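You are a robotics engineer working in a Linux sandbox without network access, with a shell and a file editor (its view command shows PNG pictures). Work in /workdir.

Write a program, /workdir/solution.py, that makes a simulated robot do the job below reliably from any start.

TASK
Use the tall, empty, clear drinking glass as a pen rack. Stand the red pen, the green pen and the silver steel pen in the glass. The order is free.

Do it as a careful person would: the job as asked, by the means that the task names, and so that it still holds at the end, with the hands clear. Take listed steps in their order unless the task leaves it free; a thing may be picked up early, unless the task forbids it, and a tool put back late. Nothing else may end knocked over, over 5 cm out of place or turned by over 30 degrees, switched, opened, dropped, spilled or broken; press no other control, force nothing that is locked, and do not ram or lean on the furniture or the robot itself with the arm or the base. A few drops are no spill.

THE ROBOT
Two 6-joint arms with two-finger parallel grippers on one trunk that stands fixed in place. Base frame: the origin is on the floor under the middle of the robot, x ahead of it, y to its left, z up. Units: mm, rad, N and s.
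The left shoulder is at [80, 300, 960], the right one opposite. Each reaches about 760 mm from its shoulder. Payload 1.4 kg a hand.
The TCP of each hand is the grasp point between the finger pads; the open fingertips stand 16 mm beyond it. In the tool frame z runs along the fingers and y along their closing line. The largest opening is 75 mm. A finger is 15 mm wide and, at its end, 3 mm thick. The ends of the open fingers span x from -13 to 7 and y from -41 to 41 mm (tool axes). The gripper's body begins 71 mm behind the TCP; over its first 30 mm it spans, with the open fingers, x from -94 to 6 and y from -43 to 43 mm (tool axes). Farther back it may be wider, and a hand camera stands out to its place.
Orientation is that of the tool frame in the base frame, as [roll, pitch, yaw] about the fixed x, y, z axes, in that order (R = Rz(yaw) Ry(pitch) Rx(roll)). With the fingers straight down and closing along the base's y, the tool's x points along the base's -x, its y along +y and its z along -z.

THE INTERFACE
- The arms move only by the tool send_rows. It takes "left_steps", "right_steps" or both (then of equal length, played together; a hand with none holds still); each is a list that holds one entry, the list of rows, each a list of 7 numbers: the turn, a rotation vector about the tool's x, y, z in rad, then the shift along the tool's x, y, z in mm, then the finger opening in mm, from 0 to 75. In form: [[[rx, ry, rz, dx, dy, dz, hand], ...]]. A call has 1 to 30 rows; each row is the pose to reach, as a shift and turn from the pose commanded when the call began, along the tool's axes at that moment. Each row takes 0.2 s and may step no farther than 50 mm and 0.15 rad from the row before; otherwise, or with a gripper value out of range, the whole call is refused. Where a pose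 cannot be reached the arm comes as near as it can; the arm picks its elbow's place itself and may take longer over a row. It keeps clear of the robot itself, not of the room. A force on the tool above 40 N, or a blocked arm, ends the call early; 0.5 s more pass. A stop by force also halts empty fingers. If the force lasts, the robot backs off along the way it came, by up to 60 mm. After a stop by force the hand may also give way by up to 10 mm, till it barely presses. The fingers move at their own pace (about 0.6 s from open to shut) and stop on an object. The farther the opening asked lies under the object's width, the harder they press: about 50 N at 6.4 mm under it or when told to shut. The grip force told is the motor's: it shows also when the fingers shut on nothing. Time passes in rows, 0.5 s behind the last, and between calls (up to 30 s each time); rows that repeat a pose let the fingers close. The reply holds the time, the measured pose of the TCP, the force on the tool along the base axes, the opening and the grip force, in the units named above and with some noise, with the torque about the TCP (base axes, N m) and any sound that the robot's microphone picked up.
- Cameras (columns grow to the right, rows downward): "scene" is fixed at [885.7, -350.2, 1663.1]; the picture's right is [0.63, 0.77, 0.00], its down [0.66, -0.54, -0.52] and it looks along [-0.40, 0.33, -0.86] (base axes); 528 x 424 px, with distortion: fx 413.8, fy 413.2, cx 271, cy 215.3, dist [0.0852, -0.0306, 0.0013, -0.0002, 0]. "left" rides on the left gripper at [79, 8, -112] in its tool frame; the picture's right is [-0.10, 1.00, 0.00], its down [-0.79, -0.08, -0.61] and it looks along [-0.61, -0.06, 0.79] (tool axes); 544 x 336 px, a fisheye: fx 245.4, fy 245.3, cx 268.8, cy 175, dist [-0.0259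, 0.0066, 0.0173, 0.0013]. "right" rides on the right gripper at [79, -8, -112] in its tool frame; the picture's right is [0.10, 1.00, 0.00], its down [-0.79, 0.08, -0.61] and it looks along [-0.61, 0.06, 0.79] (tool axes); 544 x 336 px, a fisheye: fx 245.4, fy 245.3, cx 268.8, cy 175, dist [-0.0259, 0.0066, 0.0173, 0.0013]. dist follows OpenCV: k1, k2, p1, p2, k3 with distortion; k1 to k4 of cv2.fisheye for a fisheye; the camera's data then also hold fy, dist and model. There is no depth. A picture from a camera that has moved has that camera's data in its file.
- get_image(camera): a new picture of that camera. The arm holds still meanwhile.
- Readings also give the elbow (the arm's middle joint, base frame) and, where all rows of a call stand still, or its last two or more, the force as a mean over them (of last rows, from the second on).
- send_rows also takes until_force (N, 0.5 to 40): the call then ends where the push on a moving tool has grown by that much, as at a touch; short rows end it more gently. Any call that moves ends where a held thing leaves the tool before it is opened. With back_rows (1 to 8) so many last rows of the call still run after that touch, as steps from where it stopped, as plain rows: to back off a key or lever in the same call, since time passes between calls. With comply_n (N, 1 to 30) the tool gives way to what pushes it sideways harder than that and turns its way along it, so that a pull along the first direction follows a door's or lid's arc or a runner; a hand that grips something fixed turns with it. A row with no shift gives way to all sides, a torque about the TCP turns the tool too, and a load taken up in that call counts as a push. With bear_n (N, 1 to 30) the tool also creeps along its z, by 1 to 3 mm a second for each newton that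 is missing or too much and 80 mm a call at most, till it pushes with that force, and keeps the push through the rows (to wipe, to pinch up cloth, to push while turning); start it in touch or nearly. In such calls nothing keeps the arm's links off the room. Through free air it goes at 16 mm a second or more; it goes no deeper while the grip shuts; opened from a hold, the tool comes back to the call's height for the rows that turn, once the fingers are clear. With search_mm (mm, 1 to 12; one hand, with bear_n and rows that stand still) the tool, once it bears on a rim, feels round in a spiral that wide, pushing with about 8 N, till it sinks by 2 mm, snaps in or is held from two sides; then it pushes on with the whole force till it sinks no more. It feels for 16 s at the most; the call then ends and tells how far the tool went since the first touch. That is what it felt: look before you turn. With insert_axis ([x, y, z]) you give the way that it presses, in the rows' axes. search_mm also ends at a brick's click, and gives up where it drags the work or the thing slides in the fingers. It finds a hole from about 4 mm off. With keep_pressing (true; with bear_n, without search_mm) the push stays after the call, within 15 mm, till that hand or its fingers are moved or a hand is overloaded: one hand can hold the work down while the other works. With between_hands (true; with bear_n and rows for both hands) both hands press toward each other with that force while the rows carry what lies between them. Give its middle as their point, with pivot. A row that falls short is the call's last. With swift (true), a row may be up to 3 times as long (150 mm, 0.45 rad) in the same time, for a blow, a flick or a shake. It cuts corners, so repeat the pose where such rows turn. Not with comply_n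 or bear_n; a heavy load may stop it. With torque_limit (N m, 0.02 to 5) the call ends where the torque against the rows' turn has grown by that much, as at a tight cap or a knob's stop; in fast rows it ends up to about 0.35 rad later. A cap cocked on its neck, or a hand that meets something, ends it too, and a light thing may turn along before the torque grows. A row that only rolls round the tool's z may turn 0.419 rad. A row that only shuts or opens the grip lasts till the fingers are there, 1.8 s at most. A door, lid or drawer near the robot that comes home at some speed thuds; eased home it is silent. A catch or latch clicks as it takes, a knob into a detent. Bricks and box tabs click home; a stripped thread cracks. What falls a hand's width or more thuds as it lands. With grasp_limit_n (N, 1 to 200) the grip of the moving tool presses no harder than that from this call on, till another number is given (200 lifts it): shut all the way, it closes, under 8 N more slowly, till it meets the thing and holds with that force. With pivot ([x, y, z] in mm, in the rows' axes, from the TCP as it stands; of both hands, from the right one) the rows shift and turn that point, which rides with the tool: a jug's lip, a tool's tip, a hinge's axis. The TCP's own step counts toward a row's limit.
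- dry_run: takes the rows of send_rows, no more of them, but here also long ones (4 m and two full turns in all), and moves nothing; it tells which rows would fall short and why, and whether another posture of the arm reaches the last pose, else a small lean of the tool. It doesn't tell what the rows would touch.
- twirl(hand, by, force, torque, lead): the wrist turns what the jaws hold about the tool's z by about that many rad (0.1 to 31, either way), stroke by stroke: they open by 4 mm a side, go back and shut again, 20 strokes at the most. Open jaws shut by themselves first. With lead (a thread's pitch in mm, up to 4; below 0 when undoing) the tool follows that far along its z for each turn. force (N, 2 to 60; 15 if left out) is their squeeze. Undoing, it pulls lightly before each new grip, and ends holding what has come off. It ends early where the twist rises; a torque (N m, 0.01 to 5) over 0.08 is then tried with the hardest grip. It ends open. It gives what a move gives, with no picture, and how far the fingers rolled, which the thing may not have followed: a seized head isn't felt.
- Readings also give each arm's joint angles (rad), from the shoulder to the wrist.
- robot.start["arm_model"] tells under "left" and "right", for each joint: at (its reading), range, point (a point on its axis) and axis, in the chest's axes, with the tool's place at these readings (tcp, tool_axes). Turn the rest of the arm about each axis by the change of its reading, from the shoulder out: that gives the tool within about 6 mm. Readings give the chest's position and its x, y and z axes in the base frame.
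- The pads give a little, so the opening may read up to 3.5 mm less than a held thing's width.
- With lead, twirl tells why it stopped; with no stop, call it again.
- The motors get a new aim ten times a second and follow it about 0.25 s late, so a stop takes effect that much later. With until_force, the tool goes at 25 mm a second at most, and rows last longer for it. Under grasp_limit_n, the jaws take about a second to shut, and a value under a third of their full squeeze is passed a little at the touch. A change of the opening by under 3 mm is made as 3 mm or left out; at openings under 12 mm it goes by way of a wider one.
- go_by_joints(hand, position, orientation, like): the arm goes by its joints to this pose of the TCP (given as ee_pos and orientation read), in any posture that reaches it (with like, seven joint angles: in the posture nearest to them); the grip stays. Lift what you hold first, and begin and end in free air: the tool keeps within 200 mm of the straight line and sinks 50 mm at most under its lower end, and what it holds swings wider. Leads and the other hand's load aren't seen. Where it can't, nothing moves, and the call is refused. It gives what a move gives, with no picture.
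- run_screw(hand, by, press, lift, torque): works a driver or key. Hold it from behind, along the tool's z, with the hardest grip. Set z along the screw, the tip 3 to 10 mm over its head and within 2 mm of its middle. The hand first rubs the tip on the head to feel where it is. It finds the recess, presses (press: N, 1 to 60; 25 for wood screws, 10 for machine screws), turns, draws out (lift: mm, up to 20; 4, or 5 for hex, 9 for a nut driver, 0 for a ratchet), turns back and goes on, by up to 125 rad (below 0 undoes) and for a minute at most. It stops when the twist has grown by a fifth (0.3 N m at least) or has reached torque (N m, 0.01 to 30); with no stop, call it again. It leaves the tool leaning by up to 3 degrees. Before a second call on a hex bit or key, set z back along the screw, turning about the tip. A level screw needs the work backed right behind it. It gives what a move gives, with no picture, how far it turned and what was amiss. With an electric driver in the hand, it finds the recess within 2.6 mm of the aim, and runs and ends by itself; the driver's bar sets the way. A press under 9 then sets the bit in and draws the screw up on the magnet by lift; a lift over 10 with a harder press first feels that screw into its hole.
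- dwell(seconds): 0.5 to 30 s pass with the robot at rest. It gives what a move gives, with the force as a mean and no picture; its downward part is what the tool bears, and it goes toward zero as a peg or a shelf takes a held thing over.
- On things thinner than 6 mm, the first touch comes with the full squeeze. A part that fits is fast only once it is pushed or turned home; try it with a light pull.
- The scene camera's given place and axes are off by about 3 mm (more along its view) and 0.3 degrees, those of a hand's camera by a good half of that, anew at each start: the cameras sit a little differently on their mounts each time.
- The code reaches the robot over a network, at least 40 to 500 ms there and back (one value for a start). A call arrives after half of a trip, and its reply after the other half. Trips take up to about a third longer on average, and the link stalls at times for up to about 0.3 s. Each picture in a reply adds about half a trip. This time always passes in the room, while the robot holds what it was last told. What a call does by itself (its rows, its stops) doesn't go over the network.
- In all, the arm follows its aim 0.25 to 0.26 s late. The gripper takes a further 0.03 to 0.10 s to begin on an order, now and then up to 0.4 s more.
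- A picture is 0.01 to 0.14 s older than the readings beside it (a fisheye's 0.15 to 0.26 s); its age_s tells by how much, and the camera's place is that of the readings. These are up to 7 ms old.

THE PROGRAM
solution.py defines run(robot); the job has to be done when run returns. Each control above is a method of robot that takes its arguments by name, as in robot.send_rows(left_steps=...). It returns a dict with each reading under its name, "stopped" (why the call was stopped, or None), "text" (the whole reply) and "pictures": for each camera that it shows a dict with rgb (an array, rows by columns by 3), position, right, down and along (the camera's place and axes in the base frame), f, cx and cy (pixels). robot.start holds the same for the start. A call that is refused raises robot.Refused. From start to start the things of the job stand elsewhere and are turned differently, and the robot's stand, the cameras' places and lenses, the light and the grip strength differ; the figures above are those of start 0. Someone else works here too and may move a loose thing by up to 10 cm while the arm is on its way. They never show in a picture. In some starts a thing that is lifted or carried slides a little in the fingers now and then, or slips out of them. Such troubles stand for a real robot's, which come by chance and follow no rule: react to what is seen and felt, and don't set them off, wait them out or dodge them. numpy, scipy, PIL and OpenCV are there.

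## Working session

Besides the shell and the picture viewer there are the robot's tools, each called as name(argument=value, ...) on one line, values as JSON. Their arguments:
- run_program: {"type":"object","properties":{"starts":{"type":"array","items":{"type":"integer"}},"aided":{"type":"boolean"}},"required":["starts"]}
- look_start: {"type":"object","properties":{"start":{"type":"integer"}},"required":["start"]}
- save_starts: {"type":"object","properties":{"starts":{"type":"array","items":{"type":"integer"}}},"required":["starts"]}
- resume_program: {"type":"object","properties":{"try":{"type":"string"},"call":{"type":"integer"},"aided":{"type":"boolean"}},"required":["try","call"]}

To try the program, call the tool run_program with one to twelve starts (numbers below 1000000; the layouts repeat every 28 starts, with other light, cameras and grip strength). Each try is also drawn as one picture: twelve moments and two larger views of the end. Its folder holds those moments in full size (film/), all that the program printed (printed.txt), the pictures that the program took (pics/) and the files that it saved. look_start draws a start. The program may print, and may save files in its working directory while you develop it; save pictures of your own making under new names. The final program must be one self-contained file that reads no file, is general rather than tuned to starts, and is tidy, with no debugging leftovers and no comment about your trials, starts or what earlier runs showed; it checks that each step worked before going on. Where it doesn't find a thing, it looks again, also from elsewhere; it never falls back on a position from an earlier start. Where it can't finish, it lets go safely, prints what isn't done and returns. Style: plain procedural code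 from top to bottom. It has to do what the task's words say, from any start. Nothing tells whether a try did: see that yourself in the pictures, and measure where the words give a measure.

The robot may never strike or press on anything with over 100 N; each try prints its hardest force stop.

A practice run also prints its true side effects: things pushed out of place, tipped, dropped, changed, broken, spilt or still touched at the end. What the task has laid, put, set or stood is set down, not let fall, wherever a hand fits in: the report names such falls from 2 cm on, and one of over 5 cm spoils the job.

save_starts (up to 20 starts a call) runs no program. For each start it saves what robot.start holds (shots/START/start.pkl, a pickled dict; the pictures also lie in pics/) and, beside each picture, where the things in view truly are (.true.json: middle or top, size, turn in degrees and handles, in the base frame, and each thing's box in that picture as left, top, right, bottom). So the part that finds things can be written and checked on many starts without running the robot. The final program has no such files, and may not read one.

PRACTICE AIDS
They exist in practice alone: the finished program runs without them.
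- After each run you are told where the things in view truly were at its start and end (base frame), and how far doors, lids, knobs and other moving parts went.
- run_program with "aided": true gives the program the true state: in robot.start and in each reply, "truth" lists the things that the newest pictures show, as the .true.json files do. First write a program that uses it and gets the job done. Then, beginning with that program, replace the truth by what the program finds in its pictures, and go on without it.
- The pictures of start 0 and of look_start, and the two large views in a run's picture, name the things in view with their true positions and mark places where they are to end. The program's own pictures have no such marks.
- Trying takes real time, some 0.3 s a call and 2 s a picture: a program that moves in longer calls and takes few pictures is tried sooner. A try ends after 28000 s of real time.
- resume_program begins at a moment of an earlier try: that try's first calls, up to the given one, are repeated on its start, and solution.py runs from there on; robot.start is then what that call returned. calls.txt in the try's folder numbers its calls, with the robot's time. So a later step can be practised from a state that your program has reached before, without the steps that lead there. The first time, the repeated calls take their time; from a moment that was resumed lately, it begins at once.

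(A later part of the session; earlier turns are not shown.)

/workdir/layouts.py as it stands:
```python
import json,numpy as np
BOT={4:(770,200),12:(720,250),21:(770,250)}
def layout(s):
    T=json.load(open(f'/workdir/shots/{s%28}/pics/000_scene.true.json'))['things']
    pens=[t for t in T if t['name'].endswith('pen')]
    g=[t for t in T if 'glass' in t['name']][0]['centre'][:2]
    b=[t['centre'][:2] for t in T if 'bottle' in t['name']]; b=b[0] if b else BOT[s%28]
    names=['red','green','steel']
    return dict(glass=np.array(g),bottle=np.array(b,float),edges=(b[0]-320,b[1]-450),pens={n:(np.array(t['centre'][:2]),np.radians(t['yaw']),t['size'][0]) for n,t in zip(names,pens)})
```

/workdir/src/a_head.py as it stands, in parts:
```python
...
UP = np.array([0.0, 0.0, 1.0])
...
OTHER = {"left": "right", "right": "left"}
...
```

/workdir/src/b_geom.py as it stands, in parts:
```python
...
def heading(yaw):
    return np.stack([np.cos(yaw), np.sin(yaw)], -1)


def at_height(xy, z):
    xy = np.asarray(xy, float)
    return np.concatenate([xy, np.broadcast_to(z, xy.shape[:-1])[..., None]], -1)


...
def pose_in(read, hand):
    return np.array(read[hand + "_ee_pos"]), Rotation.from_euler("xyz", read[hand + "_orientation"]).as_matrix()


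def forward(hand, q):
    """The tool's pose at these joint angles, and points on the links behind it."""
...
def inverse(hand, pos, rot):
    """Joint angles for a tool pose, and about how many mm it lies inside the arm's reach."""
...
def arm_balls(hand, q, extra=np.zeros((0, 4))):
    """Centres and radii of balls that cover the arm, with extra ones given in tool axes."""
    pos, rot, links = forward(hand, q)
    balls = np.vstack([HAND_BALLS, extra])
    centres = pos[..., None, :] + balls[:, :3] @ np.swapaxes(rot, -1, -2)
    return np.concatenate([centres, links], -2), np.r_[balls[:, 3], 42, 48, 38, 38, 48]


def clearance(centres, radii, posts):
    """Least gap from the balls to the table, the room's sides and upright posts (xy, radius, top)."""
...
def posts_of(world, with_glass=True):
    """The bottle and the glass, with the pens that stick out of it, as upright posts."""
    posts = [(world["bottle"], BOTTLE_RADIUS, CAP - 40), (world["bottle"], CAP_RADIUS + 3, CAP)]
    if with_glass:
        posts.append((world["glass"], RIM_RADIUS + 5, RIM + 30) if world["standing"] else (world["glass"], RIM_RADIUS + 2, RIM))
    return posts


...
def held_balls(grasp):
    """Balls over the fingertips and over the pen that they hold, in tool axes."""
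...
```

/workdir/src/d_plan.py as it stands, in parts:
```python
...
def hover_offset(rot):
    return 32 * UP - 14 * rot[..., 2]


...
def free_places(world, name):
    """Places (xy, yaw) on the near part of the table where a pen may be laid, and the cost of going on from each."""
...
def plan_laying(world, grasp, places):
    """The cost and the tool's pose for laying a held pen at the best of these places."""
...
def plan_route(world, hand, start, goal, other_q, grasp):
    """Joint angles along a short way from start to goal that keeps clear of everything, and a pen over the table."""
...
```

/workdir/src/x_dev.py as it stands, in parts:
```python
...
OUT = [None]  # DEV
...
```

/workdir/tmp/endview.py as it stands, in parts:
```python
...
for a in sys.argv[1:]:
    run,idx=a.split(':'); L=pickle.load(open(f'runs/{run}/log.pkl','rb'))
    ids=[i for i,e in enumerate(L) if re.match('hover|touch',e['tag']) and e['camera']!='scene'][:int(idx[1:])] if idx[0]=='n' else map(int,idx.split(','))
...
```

```bash
cd /workdir && cat src/c_vision.py src/x_dev.py; cat lib.py; cat tmp/d.sh; cat tmp/multi.py
```

```text
# ---------------------------------------------------------------- pictures

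def camera_axes(cam):
    return np.array([cam["right"], cam["down"], cam["along"]], float)


def project(cam, points):
    """Pixel positions of points in the base frame."""
    x, y, z = np.moveaxis((points - cam["position"]) @ camera_axes(cam).T, -1, 0)
    k = cam["dist"]
    if cam["model"] == "fisheye":
        off_axis = np.hypot(x, y) + 1e-9
        angle = np.arctan2(off_axis, z)
        scale = angle * np.polyval([k[3], k[2], k[1], k[0], 1], angle**2) / off_axis
        u, v = x * scale, y * scale
    else:
        x, y = x / np.maximum(z, 1), y / np.maximum(z, 1)
        r2 = np.minimum(x * x + y * y, 1.2)
        scale = np.polyval([k[4], k[1], k[0], 1], r2)
        u = x * scale + 2 * k[2] * x * y + k[3] * (r2 + 2 * x * x)
        v = y * scale + 2 * k[3] * x * y + k[2] * (r2 + 2 * y * y)
    return np.clip(np.stack([cam["cx"] + cam["f"] * u, cam["cy"] + cam["fy"] * v], -1), -2000, 2000)


def turned_camera(cam, rotation_vector):
    right, down, along = Rotation.from_rotvec(rotation_vector).apply(camera_axes(cam))
    return {**cam, "right": right, "down": down, "along": along}


def shifted_camera(cam, shift):
    return {**cam, "position": cam["position"] + shift}


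def blot(cam, mask, points, grow=0):
    """Clear the mask over the outline of these points."""
    outline = cv2.convexHull(project(cam, points).round().astype(np.int32))
    cv2.fillConvexPoly(mask, outline, 0)
    cv2.polylines(mask, [outline], True, 0, 2 * grow + 1)


def masked(cam, posts=(), pens=(), shade=8):
    """The picture with upright posts and lying pens masked out, and so much of the shade beside those pens."""
    clear = cam["clear"].copy()
    for xy, radius, top in posts:
        if xy is not NOWHERE:
            blot(cam, clear, np.vstack([circle(xy, radius + 2, TABLE), circle(xy, radius + 2, top)]))
    for name, pen in pens:
        blot(cam, clear, np.vstack([circle(end, 10 + shade, TABLE + PEN_RADIUS) for end in pen_ends(name, pen)]))
    return {**cam, "clear": clear}


def inside_edge(cam, xy, yaw):
    """The picture with what lies beyond a table's edge through xy masked out; yaw points onto the table."""
    outline = np.array([(2, -900, 0), (2, 900, 0), (900, 900, 0), (900, -900, 0), (2, -900, 0)]) @ turn(2, yaw).T
    border = at_height(xy, TABLE) + np.vstack([np.linspace(a, b, 90) for a, b in zip(outline, outline[1:])])
    top = cv2.fillPoly(np.zeros_like(cam["clear"]), [project(cam, border).round().astype(np.int32)], 1)
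    return {**cam, "clear": cam["clear"] * top}


def log_colours(rgb):
    return np.log(rgb.astype(np.float32) + 12)


def with_colours(cam, rgb):
    return {**cam, "rgb": rgb, "colours": cv2.GaussianBlur(log_colours(rgb), (0, 0), 0.6)}


def without_pen(cam, name, pen):
    """The picture as it would be without a pen that lies there."""
    hole = 1 - masked({**cam, "clear": np.ones_like(cam["clear"])}, pens=[(name, pen)], shade=0)["clear"]
    return with_colours(cam, cv2.inpaint(cam["rgb"], cv2.dilate(hole, np.ones((5, 5))), 3, cv2.INPAINT_TELEA))


def prepare(cam, camera, read):
    """Add to a picture its log colours and a mask of where the robot does not hide the room."""
    rows, columns = np.indices(cam["rgb"].shape[:2])
    clear = np.ones(rows.shape, np.uint8)
    if cam["model"] == "fisheye":
        clear[np.hypot(columns - cam["cx"], rows - cam["cy"]) > 1.05 * cam["f"]] = 0
    for hand in SIDE:
        pos, rot = pose_in(read, hand)
        parts = [pos + (FINGER + [0, read[hand + "_opening"] / 2, 0]) * [1, side, 1] @ rot.T for side in (-1, 1)]
        parts.append(pos + PALM @ rot.T)
        if hand != camera:
            balls = zip(*arm_balls(hand, inverse(hand, pos, rot)[0], held_balls(None)))
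            parts += [centre + circle(0, radius + 6, 0) @ camera_axes(cam) for centre, radius in balls]
        for part in parts:
            if hand == camera or ((part - cam["position"]) @ cam["along"]).min() > 20:
                blot(cam, clear, part, grow=4)
    return with_colours({**cam, "clear": clear}, cam["rgb"])


def sample(cam, picture, points):
    """A picture's values at a grid of points in the base frame."""
    pixels = project(cam, points).astype(np.float32)
    return cv2.remap(picture, pixels[..., 0], pixels[..., 1], cv2.INTER_LINEAR)


def plane_grid(centre, along, across, reach, step):
    """Points on a plane, with columns along one direction and rows across it."""
    a, b = (np.arange(-(r // step), r // step + 1) * step for r in np.broadcast_to(reach, 2))
    return centre + a[None, :, None] * along + b[:, None, None] * across


def level_grid(xy, z, reach, step, yaw=0.0):
    return plane_grid(at_height(xy, z), *turn(2, yaw).T[:2], reach, step)


def facing_axes(cam, point, direction):
    """Two axes square to the line of sight to a point, the first as near to the direction as can be."""
    sight = unit(point - cam["position"])
    across = unit(np.cross(sight, direction))
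    return np.cross(across, sight), across


def shifted(picture, columns, rows):
    """The picture's values so many columns and rows farther on."""
    move = np.float32([[1, 0, -columns], [0, 1, -rows]])
    return cv2.warpAffine(picture, move, picture.shape[1::-1], borderMode=cv2.BORDER_REPLICATE)


def peak(scores, places):
    best = np.unravel_index(np.argmax(scores), scores.shape)
    return places[best], float(scores[best])


# ---------------------------------------------------------------- finding the table, the bottle and the glass

def find_edge(cam, centre, yaw, reach, step=2.0):
    """A point on the table's edge, the last long straight line on the way toward yaw, and that line's strength."""
    grid = level_grid(centre, TABLE, reach, step, yaw)
    grey = sample(cam, cam["colours"], grid).mean(-1)
    clear = cv2.erode(sample(cam, cam["clear"], grid), np.ones((5, 5), np.uint8)) > 0
    slope = np.sort(np.where(clear, abs(shifted(grey, 1, 0) - shifted(grey, -1, 0)), np.inf), 0)
    length = clear.sum(0)
    strength = np.where(length * step > 100, slope[length // 3, np.arange(len(length))], 0)
    lines = np.flatnonzero((strength > max(0.04, 0.3 * strength.max())) & (strength > np.roll(strength, 1)))
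    return (grid[:, lines[-1], :2].mean(0), strength.max()) if len(lines) else (np.full(2, np.nan), 0.0)


def find_corner(cam):
    """The x of the table's near edge and the y of its right edge, each NaN if it is not seen."""
    near, _ = find_edge(cam, WORK_CENTRE + [-160, 60], 0.0, (130, 270))
    right, _ = find_edge(cam, WORK_CENTRE + [50, -300], np.pi / 2, (150, 190))
    return np.array([near[0], right[1]])


def table_only(cam, edges, reach, sway):
    """A close picture with the table's edges, which can pass for a pen, masked out, and those edges as it shows them.

    Each edge is a point and the yaw that leads onto the table. It is sought within reach and sway of that.
    """
    shown = []
    for xy, yaw in edges:
        centre = cam["position"][:2] + heading(yaw) * ((xy - cam["position"][:2]) @ heading(yaw))
        yaws = yaw + np.arange(-sway, sway + 1e-6, 0.5 * DEG)
        (xy, strength), turned = max(((find_edge(cam, centre, y, (reach, 260), 1.5), y) for y in yaws), key=lambda e: e[0][1])
        note('edge', (xy - centre) @ heading(yaw), strength, turned / DEG)  # DEV
        shown.append((xy, turned) if strength > 0.1 else (centre - reach * heading(yaw), yaw))
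    for edge in shown:
        cam = inside_edge(cam, *edge)
    return cam, shown


def outline_scores(cam, feet):
    """How well the picture's lines follow the rim, the foot and the two sides of a glass standing at each point."""
    rows, columns = np.gradient(cam["colours"].mean(-1))
    power, cosine, sine = (cv2.GaussianBlur(v, (0, 0), 0.9) for v in
                           (columns**2 + rows**2, rows**2 - columns**2, -2 * rows * columns))
    noise = 2 * np.median(power[cam["clear"] > 0]) + 2e-5
    lines = np.stack([cosine, sine], -1) * (cam["clear"] / (power + noise))[..., None]

    toward = cam["position"] - feet
    facing = np.arctan2(toward[:, 1], toward[:, 0])[:, None]
    height, flare = RIM - TABLE, RIM_RADIUS - FOOT_RADIUS
    graze = np.arccos(np.minimum((FOOT_RADIUS + flare / height * toward[:, 2]) / norm(toward[:, :2]), 1))[:, None]
    around, upward = np.linspace(-np.pi, np.pi, 40), np.linspace(0.1, 0.85, 10)
    curves = [at_height((RIM_RADIUS - 1) * heading(facing + around), height),
              at_height(FOOT_RADIUS * heading(facing + around[12:28]), 2)]
    curves += [at_height((FOOT_RADIUS + flare * upward)[:, None] * heading(facing + side * graze), height * upward)
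               for side in (-1, 1)]
    scores = []
    for curve in curves:
        points = feet[:, None] + curve
        course = np.gradient(project(cam, points), axis=1)
        doubled = heading(2 * np.arctan2(course[..., 1], course[..., 0]))
        scores.append((sample(cam, lines, points) * doubled).sum(-1).mean(1))
    return np.array(scores)


def find_bottle(cam):
    """The bottle's place, from its round yellow cap and its upright sides, and how well that matched."""
    grid = level_grid(WORK_CENTRE + [100, 0], CAP - 8, (250, WORK_REACH[1]), 2.0)
    colours = sample(cam, cam["colours"], grid) - np.median(cam["colours"][cam["clear"] > 0], 0)
    yellow = np.clip((colours[..., :2].min(-1) - colours[..., 2] - 0.1) / 0.2, 0, 1) * sample(cam, cam["clear"], grid)
    radius = norm(np.indices((35, 35)).T - 17) * 2.0
    disc, surround = radius < CAP_RADIUS + 2, abs(radius - CAP_RADIUS - 14) < 4
    cap = cv2.filter2D(yellow, -1, disc / disc.sum() - 0.6 * surround / surround.sum()).ravel()
    likely = np.argsort(-cap)[:1500]
    places = grid.reshape(-1, 3)[likely, :2]
    sides = outline_scores(cam, at_height(places, TABLE))[2:].mean(0)
    return peak(cap[likely] * (0.5 + 0.5 * sides), places)


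def find_glass(cam, xy, reach, bottle):
    """The glass's place within reach of xy, from the bright ring of its rim and its outline, and how well that matched."""
    step = 1.5
    grid = level_grid(xy, RIM, np.add(reach, RIM_RADIUS + 8), step)
    grey = sample(cam, cam["colours"], grid).mean(-1)
    clear = cv2.erode(sample(cam, cam["clear"], grid), np.ones((7, 7), np.uint8))
    ring = np.zeros_like(grey)
    for way in heading(np.arange(24) * np.pi / 24) / step:
        inner, outer = shifted(grey, *way * -4), shifted(grey, *way * 4)
        ridge = np.tanh((grey - (inner + outer) / 2 - 0.3 * abs(inner - outer)) / 0.04) * clear
        for side in (-1, 1):
            ring += shifted(np.maximum(ridge, -0.3), *way * side * (RIM_RADIUS - 1)) / 48
    allowed = (abs(grid[..., :2] - xy) <= reach).all(-1) & (norm(grid[..., :2] - bottle) > 58)
    likely = np.argsort(-ring[allowed])[:8000]
    places = grid[allowed][likely, :2]
    return peak(0.3 * ring[allowed][likely] + [0.4, 0.1, 0.1, 0.1] @ outline_scores(cam, at_height(places, TABLE)), places)


def aimed_at_glass(cam, world, margin=0.0):
    """A hand's camera, turned so that it shows the glass where that is known to be; None if that is not clear."""
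    rim = at_height(world["glass"], RIM)
    sight, distance = unit(rim - cam["position"]), norm(rim - cam["position"])
    offsets = plane_grid(0, *facing_axes(cam, rim, UP), 0.13 * distance, 1.5).reshape(-1, 3)
    view, feet = masked(cam, posts_of(world, with_glass=False)[1:]), at_height(world["glass"], TABLE) + offsets
    rolls = np.arange(-8, 9, 2) * DEG
    scores = np.array([[0.55, 0.15, 0.15, 0.15] @ outline_scores(turned_camera(view, roll * sight), feet)
                       - 1.4 * roll**2 - 3 * (norm(offsets) / distance)**2 for roll in rolls])
    offset, score = peak(scores.max(0), offsets)
    note('aimed', offset.round(), rolls[np.argmax(scores.max(1))] / DEG, score, scores[:, norm(offsets - offset) > 20].max())  # DEV
    if score < max(GLASS_MATCH - 0.04, scores[:, norm(offsets - offset) > 20].max() + margin):
        return None
    cam = turned_camera(cam, rolls[np.argmax(scores.max(1))] * sight)
    return turned_camera(cam, np.cross(unit(rim + offset - cam["position"]), sight))


# ---------------------------------------------------------------- finding lying pens

def pen_evidence(cam, grid, step):
    """Where something stands out from the colour around it: at all, as red, as green, and as neither."""
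    picture = sample(cam, cam["rgb"], grid)
    clear = cv2.erode(sample(cam, cam["clear"], grid), np.ones((3, 3), np.uint8))[..., None]
    # Masked places are chequered black and white, so that they cancel in the median.
    chequer = (255 * (np.indices(clear.shape).sum(0) % 2)).astype(np.uint8)
    background = cv2.medianBlur(np.where(clear, picture, chequer), int(54 / step) | 1)
    change = (log_colours(picture) - log_colours(background)) * clear
    red, green, blue = np.moveaxis(change, -1, 0)
    evidence = {"any": np.tanh(cv2.blur(abs(change).mean(-1), (3, 3)) / 0.12)**2,
                "red": np.clip((red - np.maximum(green, blue) - 0.12) / 0.25, 0, 1),
                "green": np.clip((green - np.maximum(red, blue) - 0.04) / 0.15, 0, 1)}
    evidence["steel"] = evidence["any"] * (1 - 2 * evidence["red"] - 2 * evidence["green"])
    return {kind: (value - 0.25) * clear[..., 0] for kind, value in evidence.items()}


def pen_pattern(name):
    """A pen with its point forward, as the strips in which each kind of evidence counts for or against it."""
    half = PEN_LENGTH[name] / 2
    alone = [(-0.5, -half, half, 17, 25), (-0.2, half + 2, half + 22, -5, 5), (-0.2, -half - 22, -half - 2, -5, 5)]
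    if name == "steel":
        return [("any", alone), (name, [(0.9, -half, half - 3, -5, 5)])]
    body = [(0.3 * weight, *extent) for weight, *extent in alone] + [(0.28, -half, half - 3, -4, 4)]
    barrel = [(0.58, -62, 20, -4, 4), (-0.12, -90, -62, -4, 4), (-0.12, 20, 54, -4, 4), (-0.3, -62, 20, 10, 20)]
    return [("any", body), (name, barrel)]


def strip_kernel(strips, angle, step):
    """The weighted sum of the means over strips (weight, from and to along, from and to beside) at this angle."""
    offsets, kernel = plane_grid(0, *np.eye(2), 100, step), 0
    along, beside = offsets @ heading(angle), abs(offsets @ heading(angle + np.pi / 2))
    for weight, start, end, inner, outer in strips:
        depth = np.minimum(np.minimum(along - start, end - along), np.minimum(beside - inner, outer - beside))
        strip = np.clip(depth / step + 0.5, 0, 1)
        kernel = kernel + weight * strip / strip.sum()
    return kernel


def match_strips(evidence, strips, angle, step):
    return cv2.filter2D(evidence, -1, strip_kernel(strips, angle, step), borderType=cv2.BORDER_CONSTANT)


def find_lying_pen(cam, name, xy, reach, yaws, bias=lambda xy: 0.0):
    """The best match for a pen on the table within reach of xy, as its middle, yaw and score."""
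    for step in (2.5, 1.0):
        grid = level_grid(xy, TABLE + PEN_RADIUS, np.add(reach, 96), step)
        evidence, score = pen_evidence(cam, grid, step), -np.inf
        base = np.where((abs(grid[..., :2] - xy) <= reach).all(-1), bias(grid[..., :2]), -9)
        for angle in yaws:
            scores = sum(match_strips(evidence[kind], strips, angle, step) for kind, strips in pen_pattern(name))
            if (base + scores).max() > score:
                (xy, score), yaw = peak(base + scores, grid[..., :2]), angle
        reach, yaws = 10, yaw + np.arange(-4, 5) * DEG
    return {"xy": xy, "yaw": yaw, "score": score}


def edges_across(cam, xy, reach, yaw):
    """A fine grid on a lying pen's level, how sharply the colour changes there across yaw, and what is in view."""
    grid = level_grid(xy, TABLE + PEN_RADIUS, reach, 0.8, yaw)
    clear = cv2.erode(sample(cam, cam["clear"], grid), np.ones((3, 1), np.uint8))
    colours = cv2.blur(sample(cam, cam["colours"], grid), (5, 1))
    return grid[..., :2], abs(shifted(colours, 0, 0.5) - shifted(colours, 0, -0.5)).mean(-1) * clear, clear


def trace_pen(cam, name, pen):
    """Set a pen's line sideways and in yaw by its two sharp edges, which tell it from the hand's soft shadow."""
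    best = {"score": -np.inf}
    for swing in np.arange(-16, 17) * DEG:
        grid, sharpness, clear = edges_across(cam, pen["xy"], (PEN_LENGTH[name] / 2 - 10, 36), pen["yaw"] + swing)
        edge = cv2.dilate(np.tanh((sharpness / 0.05)**2), np.ones((5, 1), np.uint8))
        both = np.minimum(shifted(edge, 0, 5.5), shifted(edge, 0, -5.5))
        both = cv2.GaussianBlur(both, (1, 7), 1.5)
        scores = both.sum(1) / np.maximum(clear.sum(1), 60) - 0.5 * swing**2
        xy, score = peak(scores - 0.1 * np.linspace(-1, 1, len(grid))**2, grid.mean(1))
        if score > best["score"]:
            best = {"xy": xy, "yaw": pen["yaw"] + swing, "score": score}
    return best


def find_pen_end(cam, end, yaw):
    """How far toward yaw from this point a pen begins."""
    grid, sharpness, clear = edges_across(cam, end, (44, 8), yaw)
    sharpness, seen = np.sort(sharpness, 0)[-4:].mean(0), clear.mean(0) > 0.6
    body, ground = np.percentile(sharpness[seen], [80, 10]) if seen.any() else (1, 0)
    on_pen = np.clip((sharpness - ground) / (0.5 * (body - ground) + 1e-6), 0, 1) - 0.5
    along = (grid.mean(0) - end) @ heading(yaw)
    return along[np.argmin(np.cumsum(np.where(seen, on_pen, 1e-3 * along)))] + 2


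def search_table(cam, world, name, corner):
    """A pen's best match on the near part of the table, clear of the things that lie behind the bottle."""
    def bias(xy):
        inside = (xy > corner - 15).all(-1) & (xy[..., 0] < corner[0] + 420) & (xy < world["bottle"] - [45, 70]).any(-1)
        return np.where(inside, 0, -9) - 0.15 * sum(norm(xy - place) < 70 for place in world["doubts"][name])

    if name == "steel":
        cam = masked(inside_edge(inside_edge(cam, corner, 0.0), corner, np.pi / 2), pens=world["lying"].items())
    if name == "steel" or name in world["standing"]:
        cam = masked(cam, posts_of(world))
    return find_lying_pen(cam, name, WORK_CENTRE, WORK_REACH, np.arange(0, 360, 6) * DEG, bias)


# ---------------------------------------------------------------- finding upright pens

def changes(cam, later, tip, down, faint=0.05):
    """A grid that faces the camera around a pen's lower end, and how clearly its points have changed, shadows apart.

    The later picture is from the same place, but for the little that a soft arm creeps.
    """
    along, across = facing_axes(cam, tip, down)
    grid = plane_grid(tip - 30 * along, along, across, (120, 105), FINE)
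    now, then = (sample(cam, view["colours"], grid) for view in (later, cam))
    crept = (shifted(then, *creep) for creep in zip(*combinations(*[np.arange(-3, 3.1, 0.5)] * 2)))
    then = min(crept, key=lambda then: np.abs(np.gradient((now - then).mean(-1))).sum())
    change = np.clip(128 + 100 * (now - then), 0, 255).astype(np.uint8)
    change = abs(change.astype(np.float32) - cv2.medianBlur(change, 35)).mean(-1) / 100
    contrast = cv2.morphologyEx(then, cv2.MORPH_GRADIENT, np.ones((3, 3))).mean(-1)
    return grid, cv2.blur(np.tanh((change / (faint + 0.35 * contrast + 2 * np.median(change)))**2), (3, 5))


def cells_behind(cam, grid, points):
    """The rows and columns of a grid that lie on the lines of sight to these points."""
    corner, steps = grid[0, 0] - cam["position"], np.array([grid[1, 0], grid[0, 1]]) - grid[0, 0]
    sights, normal = points - cam["position"], np.cross(*steps)
    cells = (sights * (corner @ normal / (sights @ normal))[..., None] - corner) @ np.linalg.pinv(steps)
    return tuple(np.moveaxis(cells.round().astype(int).clip(0, np.subtract(grid.shape[:2], 1)), -1, 0))


def lower_end_scores(cam, later, name, tip, down, places):
    """How well a picture shows a hanging pen's lower end at each place, how the pen is swung, and toward which axis."""
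    grid, changed = changes(cam, later, tip, down)
    narrow = changed - np.maximum(shifted(changed, 0, 9), shifted(changed, 0, -9))
    along, across = facing_axes(cam, tip, down)
    strips = [(0.7, (45 - PEN_LENGTH[name]) * (along @ down), 0, -3, 3), (0.3, -20, 0, -3, 3), (-0.4, 0, 20, -3, 3)]
    angles, cells = np.arange(-44, 45, 2) * DEG, cells_behind(cam, grid, places)
    scores = np.array([match_strips(narrow, strips, angle, FINE) - 0.25 * angle**2 for angle in angles])
    return scores.max(0)[cells], np.sin(angles[scores.argmax(0)[cells]]) * (along @ down), across


def find_held_pen(views, name, tip, down, fingers):
    """A hanging pen's lower end and direction near the expected ones, and the cameras that show it.

    Each view is a picture without the pen and a later one with it. The search goes farthest along the
    fingers, which is where the end swings to when the pen turns between them.
    """
    beside = unit(np.cross(down, fingers))
    offsets = np.stack(combinations(np.arange(-81, 82, 1.5), *[np.arange(-42, 43, 1.5)] * 2), -1)
    places = tip + offsets @ [np.cross(beside, down), beside, down]
    scores, swings, axes = map(np.array, zip(*[lower_end_scores(*view, name, tip, down, places) for view in views]))
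    best = np.argmax(np.maximum(scores, 0.25).sum(0) - 0.2 * norm(offsets / [55, 30, 36])**2)
    seen = scores[:, best] > HELD_MATCH
    swing = np.linalg.solve(axes[seen].T @ axes[seen] + 0.1 * np.eye(3), axes[seen].T @ swings[seen, best])
    note('held', scores[:, best], offsets[best], swing / DEG)  # DEV
    return places[best], unit(down + swing), [cam for (cam, _), shows in zip(views, seen) if shows]


def leans_in_glass(cam, later, glass):
    """Whether something new runs from the glass's floor up over its rim, as a pen that stands in it does."""
    grid, changed = changes(cam, later, at_height(glass, FLOOR + 25), -UP, faint=0.025)
    feet = np.vstack([circle(glass, radius, FLOOR) for radius in (8, 16, 24)])
    lines = np.linspace(feet[:, None], circle(glass, RIM_RADIUS - 7, RIM + 8), 30)[5:]
    note('leans', changed[cells_behind(cam, grid, lines)].mean(0).max())  # DEV
    return changed[cells_behind(cam, grid, lines)].mean(0).max() > STANDING_MATCH
import pickle, time, traceback  # DEV
LOG = []  # DEV
OUT = [None]  # DEV
def out(*a): print(*a, file=OUT[0], flush=True)  # DEV
TAG = ['']  # DEV
np.set_printoptions(suppress=True, precision=2, linewidth=200)  # DEV
def trace(rig, hand, *what):  # DEV
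    r = rig['read']  # DEV
    out('      ', hand[0], 't', r['clock'], *what, 'at', r[hand + '_ee_pos'], 'F', r[hand + '_force'], 'open', r[hand + '_opening'], r[hand + '_gripper_force'], r['stopped'] or '', [l for l in r['text'].split('\n') if 'sound' in l.lower()] or '')  # DEV
def keep(rig, camera, reply):  # DEV
    LOG.append({'tag': TAG[0], 'camera': camera, 'cam': reply['pictures'][camera], 'truth': reply.get('truth'), 'read': {k: v for k, v in rig['read'].items() if k not in ('pictures', 'text', 'truth')}, 'held': {h: g and dict(g) for h, g in rig['held'].items()}, 'world': pickle.loads(pickle.dumps({k: v for k, v in WORLD[0].items()}))})  # DEV
    T = [(t['name'][:5], [int(v) for v in t['centre']], int(t['yaw']), t['tilt']) for t in reply.get('truth') or [] if t['name'].endswith('pen') or 'glass' in t['name']]  # DEV
    out('   pic', len(LOG) - 1, camera, *T)  # DEV
def tag(t):  # DEV
    TAG[0] = t  # DEV
    out('--', t)  # DEV
def note(*a):  # DEV
    out('  ', *[{k: (round(float(x), 2) if isinstance(x, (float, np.floating)) else x) for k, x in v.items()} if isinstance(v, dict) else round(float(v), 2) if isinstance(v, (float, np.floating)) else v for v in a])  # DEV
WORLD = [None]  # DEV
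SETBACKS = []  # DEV
def dump():  # DEV
    pickle.dump(LOG, open('log.pkl', 'wb'))  # DEV
import pickle,time,sys,json,glob,os,re
exec(''.join(open('/workdir/src/'+f).read() for f in ['a_head.py','b_geom.py','x_dev.py','c_vision.py','d_plan.py','e_move.py','f_job.py']))
from layouts import layout
from montage import montage
from cam import big,draw
#!/bin/bash
# usage: d.sh run_start from,to
a=(${1//_/ }); f=$(printf "runs/%03d_start%s/dev.txt" ${a[0]} ${a[1]})
if [ -z "$2" ]; then grep -n 'Once more\|afresh\|^--' $f | cut -c1-90 | tr '\n' ' ' | sed 's/:-- /:/g'; echo; else
sed -n "$2" $f | sed -e "s/array//g; s/[()']//g; s/  */ /g; s/\.\([] ,]\)/\1/g" | cut -c1-${3:-210}; fi
import sys,pickle,glob; sys.path.insert(0,'.')
from cam import *; from montage import montage
ims=[];lab=[]; cols=int(sys.argv[1])
for a in sys.argv[2:]:
    r,idx=a.split(':'); r=r.split('_'); L=pickle.load(open(f'runs/{int(r[0]):03d}_start{r[1]}/log.pkl','rb'))
    for i in map(int,idx.split(',')):
        ims.append(big(L[i]['cam'],min(1.45,3/cols),0.85)); lab.append(f"{r[1]}/{i} {L[i]['tag']} {L[i]['camera']}")
cv2.imwrite('tmp/m1.png',montage(ims,cols,lab))
```

```bash
cd /workdir && tmp/d.sh 19_31 | head -60; tmp/d.sh 19_165 | head -60
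```

```text
3:survey 11:watch 18:hover steel 28:touch steel 42:shut steel 49:lifted 52:above steel 67:bottom steel 81:release steel 86:confirm steel 93:survey 101:hover red 111:Starting afresh: the red pen lies too far from where it was seen 113:survey 121:hover red 131:touch red 151:touch red 169:shut red 176:lay red 177:Starting afresh: there is no clear way for the left hand 178:lay red 179:Starting afresh: there is no clear way for the left hand 180:lay red 181:Starting afresh: there is no clear way for the left hand 182:lay red 183:Starting afresh: there is no clear way for the left hand 184:lay red 185:Starting afresh: there is no clear way for the left hand 186:lay red 187:Starting afresh: there is no clear way for the left hand 
3:survey 11:watch 18:hover steel 28:touch steel 43:shut steel 49:lifted 52:above steel 70:bottom steel 86:release steel 91:confirm steel 98:survey 106:watch 113:hover red 123:Starting afresh: the red pen is not under the hand 126:survey 133:lookout 142:hover red 152:touch red 171:touch red 187:shut red 194:lay red 195:Starting afresh: there is no clear way for the left hand 196:lay red 197:Starting afresh: there is no clear way for the left hand 198:lay red 199:Starting afresh: there is no clear way for the left hand 200:lay red 201:Starting afresh: there is no clear way for the left hand 202:lay red 203:Starting afresh: there is no clear way for the left hand 204:lay red 205:Starting afresh: there is no clear way for the left hand 
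```

```bash
cd /workdir && tmp/d.sh 19_31 '113,178p' 230; python3 tmp/multi.py 2 19_31:$(python3 -c "
import pickle
L=pickle.load(open('runs/019_start31/log.pkl','rb')); n=len(L); print(','.join(map(str,[n-4,n-3,n-2,n-1])))")
```

```text
-- survey
 pic 14 scene pen, [693, 139, 784], 176, 54 drink, [604, -8, 838], 39, 0 pen, [551, -197, 785], 83, 0 steel, [623, -10, 850], -14, 76
 bottle [718 196] 0.81 [ 406 -250]
 glass [602 -12] 0.75
 red {xy: [736.5, 125 ], yaw: 6.07, score: 0.52}
 green {xy: [ 548.5, -202.5], yaw: 1.45, score: 0.78}
 steel {xy: [672.5, 307.5], yaw: 4.57, score: 0.26}
 {name: red, hand: left, flip: 3.14, skew: 0.0, lean: -0.79, roll: -0.17, ahead: 28.0, fetch: True, cost: 44.06}
-- hover red
 l t 113.7 23 [ 358.2 -265.1 -121.8] [-4.1 -0.1 3.3] at [667.4, 134.7, 842.5] F [-10.8, 3.6, 0.4] open 39.6 0.0 
 l t 115.5 1 [ 4.1 0.1 -3.5] [-0.7 0.1 -0.4] at [670.8, 134.9, 838.8] F [-14.6, 4.4, 0.4] open 39.6 0.1 
 pic 15 left pen, [693, 139, 784], 176, 54 drink, [604, -8, 838], 39, 0 pen, [551, -197, 785], 83, 0 steel, [623, -10, 850], -14, 76
 edge nan 0.0 -9.0
 edge nan 0.0 81.0
 hover {xy: [711 , 138.5], yaw: 6.18, score: 0.54} [-25.5 13.5]
 close {xy: [691.51, 140.55], yaw: 6.18, score: 0.81} [-19.49 2.05] 0.0 -19.6
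 hover {xy: [672.5, 142.5], yaw: 9.32, score: 0.63} [-64 17.5]
 close {xy: [687.97, 140.34], yaw: 6.18, score: 0.84} [15.47 -2.16] 0.0 15.6
-- touch red
 l t 117.2 2 [-10.3 1.8 0.4] [ 0.2 1.3 -9.7] at [660.7, 138.0, 829.5] F [3.8, -0.4, -0.8] open 39.6 0.1 
 l t 118.2 2 [ 6.9 -0.5 -12 ] [ 0.4 -1.1 12.2] at [668.0, 136.4, 829.7] F [-7.5, 2.7, 1.6] open 39.6 0.1 
 l t 119.0 1 [ 1.8 0.7 -6 ] [-3.1 0.1 -3.9] at [666.7, 137.2, 819.8] F [-5.7, 3.0, 1.0] open 39.6 0.0 
 l t 119.8 1 [ 2.7 0.1 -6 ] [0.1 0.1 0.2] at [669.5, 137.4, 814.0] F [-14.3, 4.3, 1.6] open 39.6 0.0 
 l t 120.5 1 [ 0 -0 -6] [ 0.8 -1 1.5] at [670.3, 136.4, 809.5] F [-6.1, 2.0, 1.1] open 39.6 0.0 
 l t 121.3 1 [ 0 -0 -6] [ 0.8 -1.7 -0.4] at [671.1, 134.7, 803.1] F [1.4, 0.6, 0.4] open 39.6 0.1 
 l t 122.1 1 [-0.4 1.9 -6 ] [ 2.1 -1 3.8] at [672.8, 135.6, 800.9] F [4.7, -3.6, -0.1] open 39.6 0.1 
 l t 122.9 1 [-1.6 1.2 -6 ] [-0.2 0.3 0.7] at [671.0, 137.1, 795.6] F [0.9, -0.6, 1.2] open 39.6 0.0 
 l t 123.7 1 [ 0 -0 -6] [ 0.7 -0.6 1.8] at [671.7, 136.5, 791.4] F [3.0, -1.2, 1.3] open 39.6 0.0 
 l t 124.4 1 [-0 0 -6] [1.3 0 5 ] at [673.0, 136.5, 790.4] F [-3.0, 0.4, 3.7] open 39.6 0.1 
 l t 125.2 1 [-1.7 0.6 -6 ] [ 3.4 -1.5 5.3] at [674.7, 135.6, 789.7] F [-8.0, 2.4, 5.3] open 39.6 0.0 
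 pic 16 left pen, [693, 139, 784], 176, 54 drink, [604, -8, 838], 39, 0 pen, [551, -197, 785], 83, 0 steel, [623, -10, 850], -14, 76
 edge nan 0.0 -3.0
 edge nan 0.0 87.0
 close {xy: [699.87, 140.5 ], yaw: 6.18, score: 0.95} [-26.24 6.78] 0.0 -26.8
 miss 31.54 -5.32 0.0 True 11.26
 l t 126.4 2 [-0 0 20] [ 0.3 0.4 -18.5] at [675.0, 136.0, 791.2] F [6.4, -3.7, -1.6] open 39.6 0.0 
 l t 127.8 4 [-10.3 -1.1 40.2] [ -4.6 3.2 -11.3] at [660.1, 138.1, 820.1] F [1.1, -0.5, -1.8] open 39.6 0.2 
 l t 129.8 2 [ 4.6 -3.3 11.3] [-1.9 1.8 0.7] at [662.8, 136.7, 832.1] F [-1.1, -0.3, -0.7] open 39.6 0.1 
-- touch red
 l t 131.8 7 [-28.6 6.8 7.1] [ 1 0.8 -1.2] at [635.2, 144.3, 838.0] F [8.7, -3.0, -0.8] open 39.6 0.0 
 l t 133.9 2 [ 6.3 -0 -20 ] [ 0.6 -1.6 14.3] at [642.1, 142.6, 832.1] F [-6.6, 2.5, -0.1] open 39.6 0.0 
 l t 134.7 1 [ 1.5 1.1 -6 ] [-0.1 -0.7 -1 ] at [643.5, 143.0, 825.1] F [-4.3, 2.0, 1.1] open 39.6 0.0 
 l t 135.4 1 [ 0 0 -7.6] [2.1 0.3 3.1] at [645.6, 143.3, 820.6] F [1.4, -1.8, 1.2] open 39.6 0.0 
 l t 136.2 1 [ 0 0 -6] [ 2 -1.9 3.8] at [647.6, 141.4, 818.4] F [-0.9, 0.7, 2.0] open 39.6 0.0 
 l t 137.0 1 [-2.3 1.9 -6 ] [-0.3 -0.9 -0.6] at [645.0, 142.4, 811.8] F [2.5, -1.0, 2.1] open 39.6 0.1 
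 l t 137.8 1 [ 0 0 -6] [-0.8 0.8 -1.1] at [644.2, 143.2, 804.7] F [0.4, -0.9, 1.6] open 39.6 0.1 
 l t 138.5 1 [-0 0 -6] [ 0.6 -0.4 0 ] at [644.8, 142.8, 798.7] F [0.9, 0.7, 1.2] open 39.6 0.1 
 l t 139.3 1 [ 0 0 -6] [-1.2 -0.9 -0.7] at [643.6, 141.9, 792.0] F [3.8, -1.9, 0.5] open 39.6 0.0 
 l t 140.1 1 [ 0.5 1.6 -6 ] [ 1.6 -0.3 4 ] at [645.7, 143.2, 790.0] F [1.2, -0.7, 2.8] open 39.6 0.0 
 l t 140.9 1 [ 0 -0 -6] [ 1.4 -0.3 5.6] at [647.1, 142.9, 789.6] F [-3.2, 1.0, 4.8] open 39.6 0.1 
 l t 141.7 1 [-2 0.9 -6 ] [ 3.9 -1.9 5.4] at [649.0, 141.9, 789.0] F [-1.2, -0.8, 5.3] open 39.6 0.1 
 pic 17 left pen, [693, 139, 784], 176, 54 drink, [604, -8, 838], 39, 0 pen, [551, -197, 785], 83, 0 steel, [623, -10, 850], -14, 76
 edge nan 0.0 -3.0
 edge nan 0.0 87.0
 close {xy: [701.69, 138.7 ], yaw: 6.18, score: 0.88} [ 1.82 -1.8 ] 0.0 2.0
 miss 3.61 -0.25 0.0 True 11.96
-- shut red
 l t 143.1 2 [ 0 -0 0] [ 0.1 -0.9 -1.2] at [649.1, 141.0, 787.8] F [-4.0, 0.1, 4.9] open 25.5 0.1 
 l t 144.3 2 [0 0 0] [-0.4 0.4 -0.5] at [648.7, 141.4, 787.3] F [-2.1, 0.7, 5.0] open 15.6 0.2 
 l t 145.4 2 [0 0 0] [ 0.3 0.3 -0.3] at [649.0, 141.7, 787.0] F [-1.7, -0.4, 4.4] open 7.5 57.8 
 l t 146.4 2 [ 0 -0 20] [ -0.8 0.2 -19 ] at [648.2, 141.9, 788.0] F [2.1, -0.7, -2.4] open 7.5 58.3 
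 l t 147.8 4 [-9.8 -0.7 40.2] [-5.4 3.8 -9.4] at [633.0, 145.0, 818.8] F [10.3, -3.8, -2.8] open 7.5 58.1 
 l t 149.8 2 [ 5.8 -4.4 10.1] [-1.9 1.8 1.5] at [636.5, 143.0, 829.7] F [-4.0, 1.4, -1.7] open 7.5 58.1 
-- lay red
Starting afresh: there is no clear way for the left hand
-- lay red
```

View /workdir/tmp/m1.png

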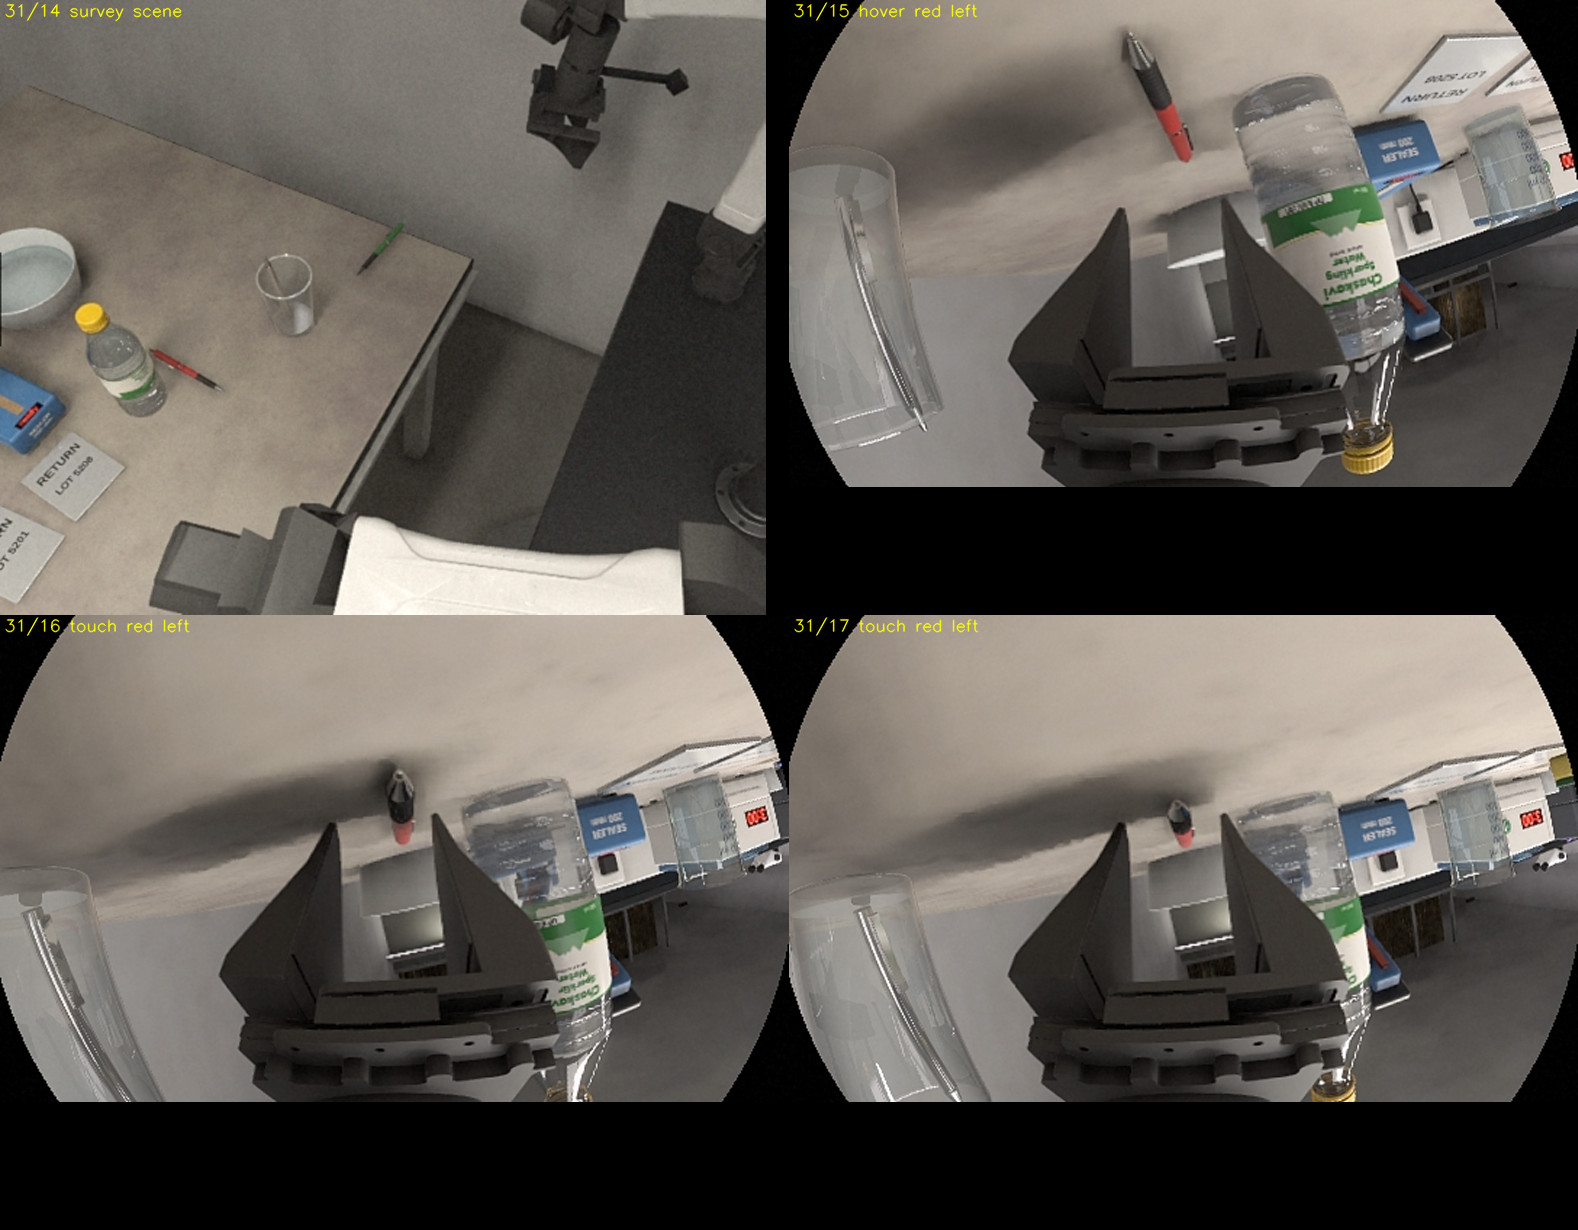

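```bash
cd /workdir && export OMP_NUM_THREADS=1 && cat > tmp/route1.py <<'E'
import sys; sys.path.insert(0,'.')
from lib import *
OUT[0]=sys.stdout
for run,grasp0 in (('019_start31',None),('019_start165',None)):
    L=pickle.load(open(f'runs/{run}/log.pkl','rb'))
    e=L[-1]; world=e['world']; read=e['read']
    txt=open(f'runs/{run}/dev.txt').read()
    g=[l for l in txt.split('\n') if "'fetch'" in l][-1]
    grasp=eval(g.replace('np.True_','True').replace('np.False_','False'))
    name=grasp['name']; hand=grasp['hand']
    print(grasp)
    pos,rot=pose_in(read,hand); pos=pos+hover_offset(rot)
    grasp['ahead']+=3
    del world['lying'][name]
    cost,(p,r)=plan_laying(world,grasp,free_places(world,name))
    print('lay',cost,p,Rotation.from_matrix(r).as_euler('xyz'),'from',pos,Rotation.from_matrix(rot).as_euler('xyz'))
    start=inverse(hand,pos,rot)[0]; goal,room=inverse(hand,p+hover_offset(r),r)
    print(start,goal,room)
    oq=inverse(OTHER[hand],*pose_in(read,OTHER[hand]))[0]
    for q in (start,goal):
        c,rad=arm_balls(hand,q,held_balls(grasp)); print(clearance(c,rad,posts_of(world)))
    detours = [(0, 0), (40, 0), (40, -40), (80, 20), (40, 80), (140, 50), (90, 140), (200, 100), (170, 200)]
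    for q in (start,goal):
      for rise,pull in detours:
        P,R,_=forward(hand,q); via,room=inverse(hand,P+rise*UP-pull*at_height(heading(q[0]),0),R)
        path=np.linspace(q,via,20); c,rad=arm_balls(hand,path,held_balls(grasp))
        print(rise,pull,round(room),clearance(c,rad,posts_of(world)).round())
    try: print(len(plan_route(world,hand,start,goal,oq,grasp)))
    except Setback as s: print(s)
E
python3 tmp/route1.py
```

```text
{'name': 'red', 'hand': 'left', 'flip': 3.14, 'skew': 0.0, 'lean': -0.79, 'roll': -0.17, 'ahead': 28.0, 'fetch': True, 'cost': 44.06}
lay 8.267585337263426 [485.   -97.23 797.65] [3.14 0.79 1.57] from [638.47 141.38 830.21] [2.9  0.83 2.87]
[-0.34  0.9   1.32  0.11 -0.29 -0.05] [-0.61  0.97  1.07  0.57  0.62  0.78] 44.13984078913825
22.507898740810354
30.434034971020097
0 0 73 [23. 23. 23. 23. 23. 23. 23. 23. 23. 23. 23. 23. 23. 23. 23. 23. 23. 23. 23. 23.]
40 0 66 [23. 23. 23. 23. 23. 23. 23. 23. 23. 23. 23. 23. 23. 23. 23. 23. 23. 23. 23. 23.]
40 -40 27 [23. 23. 24. 24. 25. 26. 26. 27. 27. 26. 26. 25. 25. 24. 24. 23. 23. 22. 22. 21.]
80 20 74 [23. 22. 22. 22. 22. 21. 21. 21. 21. 21. 21. 20. 20. 20. 20. 19. 19. 18. 18. 18.]
40 80 143 [23. 22. 21. 20. 19. 18. 17. 16. 15. 14. 13. 13. 11. 10.  9.  9.  9.  9. 10. 11.]
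140 50 78 [23. 22. 22. 21. 21. 21. 20. 20. 19. 18. 18. 17. 17. 16. 15. 14. 13. 13. 12. 12.]
90 140 155 [23. 21. 20. 18. 17. 15. 13. 12. 10.  9.  9. 10. 12. 15. 20. 25. 31. 37. 44. 51.]
200 100 88 [23. 22. 21. 21. 20. 19. 18. 17. 16. 14. 13. 12. 10. 13. 20. 23. 25. 29. 35. 44.]
170 200 153 [ 23.  21.  19.  17.  15.  13.  11.   9.   9.  11.  16.  22.  30.  40.  51.  63.  75.  87. 100. 112.]
0 0 44 [30. 30. 30. 30. 30. 30. 30. 30. 30. 30. 30. 30. 30. 30. 30. 30. 30. 30. 30. 30.]
40 0 35 [30. 30. 30. 30. 30. 30. 30. 30. 30. 30. 30. 30. 30. 31. 31. 32. 32. 33. 34. 35.]
40 -40 -4 [30. 29. 27. 26. 25. 23. 22. 21. 20. 19. 18. 18. 17. 17. 17. 17. 17. 17. 18. 18.]
80 20 41 [30. 31. 31. 32. 33. 33. 34. 35. 37. 39. 41. 44. 47. 50. 51. 53. 55. 58. 60. 63.]
40 80 111 [30. 33. 35. 38. 41. 44. 47. 50. 53. 57. 61. 64. 68. 72. 74. 76. 77. 79. 80. 82.]
140 50 43 [ 30.  31.  33.  34.  36.  40.  44.  49.  53.  57.  61.  66.  72.  78.  84.  90.  95. 101. 106. 111.]
90 140 138 [ 30.  34.  39.  43.  48.  54.  61.  68.  76.  82.  88.  95. 103. 110. 117. 121. 124. 127. 130. 132.]
200 100 50 [ 30.  32.  35.  39.  46.  53.  59.  66.  74.  83.  93. 100. 109. 116. 124. 132. 141. 151. 160. 170.]
170 200 111 [ 30.  35.  41.  50.  61.  69.  79.  90. 102. 114. 125. 136. 148. 159. 170. 182. 193. 204. 208. 212.]
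48
{'name': 'red', 'hand': 'left', 'flip': 3.14, 'skew': 0.0, 'lean': -0.61, 'roll': 0.0, 'ahead': 28.0, 'fetch': True, 'cost': 11.36}
lay 3.5599090708400354 [469.75 147.6  798.27] [3.14 0.61 1.31] from [593.28 222.63 838.69] [3.12 0.62 2.02]
[-0.05  0.94  1.06  0.8   0.53  0.98] [-0.2   0.74  1.38  1.06  0.61  1.64] 62.29065636213997
9.321873996767977
43.47507224983667
0 0 43 [9. 9. 9. 9. 9. 9. 9. 9. 9. 9. 9. 9. 9. 9. 9. 9. 9. 9. 9. 9.]
40 0 32 [ 9.  9.  9.  9. 10. 10. 10. 10. 10. 10. 10. 10. 10. 10. 10. 10.  9.  9.  9.  9.]
40 -40 -6 [ 9. 10. 11. 12. 13. 14. 15. 16. 17. 18. 18. 17. 16. 15. 15. 15. 15. 15. 16. 16.]
80 20 37 [9. 9. 9. 8. 8. 8. 7. 7. 7. 6. 6. 6. 5. 5. 5. 4. 4. 4. 4. 4.]
40 80 108 [ 9.  8.  7.  5.  5.  4.  3.  3.  4.  4.  5.  6.  8. 10. 12. 14. 17. 20. 23. 27.]
140 50 36 [ 9.  9.  8.  7.  7.  6.  5.  5.  4.  4.  4.  3.  3.  3.  6. 11. 18. 25. 32. 39.]
90 140 115 [ 9.  7.  5.  4.  3.  4.  5.  7.  9. 13. 17. 22. 28. 34. 40. 47. 54. 62. 70. 77.]
200 100 38 [  9.   8.   7.   6.   5.   4.   4.   3.   4.   5.  12.  21.  32.  42.  53.  64.  75.  85.  96. 107.]
170 200 73 [  9.   7.   4.   3.   4.   5.   9.  14.  20.  28.  38.  50.  62.  75.  87. 100. 113. 126. 139. 151.]
0 0 62 [43. 43. 43. 43. 43. 43. 43. 43. 43. 43. 43. 43. 43. 43. 43. 43. 43. 43. 43. 43.]
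40 0 51 [43. 46. 48. 50. 52. 54. 56. 58. 60. 62. 64. 67. 69. 71. 73. 75. 77. 79. 81. 83.]
40 -40 29 [43. 46. 48. 50. 52. 54. 56. 58. 60. 63. 65. 65. 64. 63. 62. 61. 60. 59. 59. 59.]
80 20 37 [ 43.  48.  52.  56.  60.  65.  69.  73.  77.  82.  86.  90.  94.  98. 103. 107. 111. 115. 118. 120.]
40 80 62 [43. 46. 49. 52. 54. 57. 59. 61. 64. 66. 68. 70. 72. 74. 76. 77. 79. 81. 82. 83.]
140 50 12 [ 43.  51.  59.  66.  74.  81.  89.  96. 104. 111. 119. 123. 127. 131. 136. 140. 144. 149. 155. 160.]
90 140 57 [ 43.  50.  57.  63.  70.  76.  82.  87.  92.  97. 102. 107. 111. 115. 119. 122. 125. 128. 131. 133.]
200 100 -14 [ 43.  55.  66.  78.  89. 100. 111. 122. 129. 136. 144. 151. 159. 167. 176. 186. 196. 206. 217. 228.]
170 200 10 [ 43.  57.  69.  82.  94. 105. 116. 127. 137. 146. 156. 164. 172. 180. 187. 193. 199. 204. 209. 213.]
there is no clear way for the left hand
```

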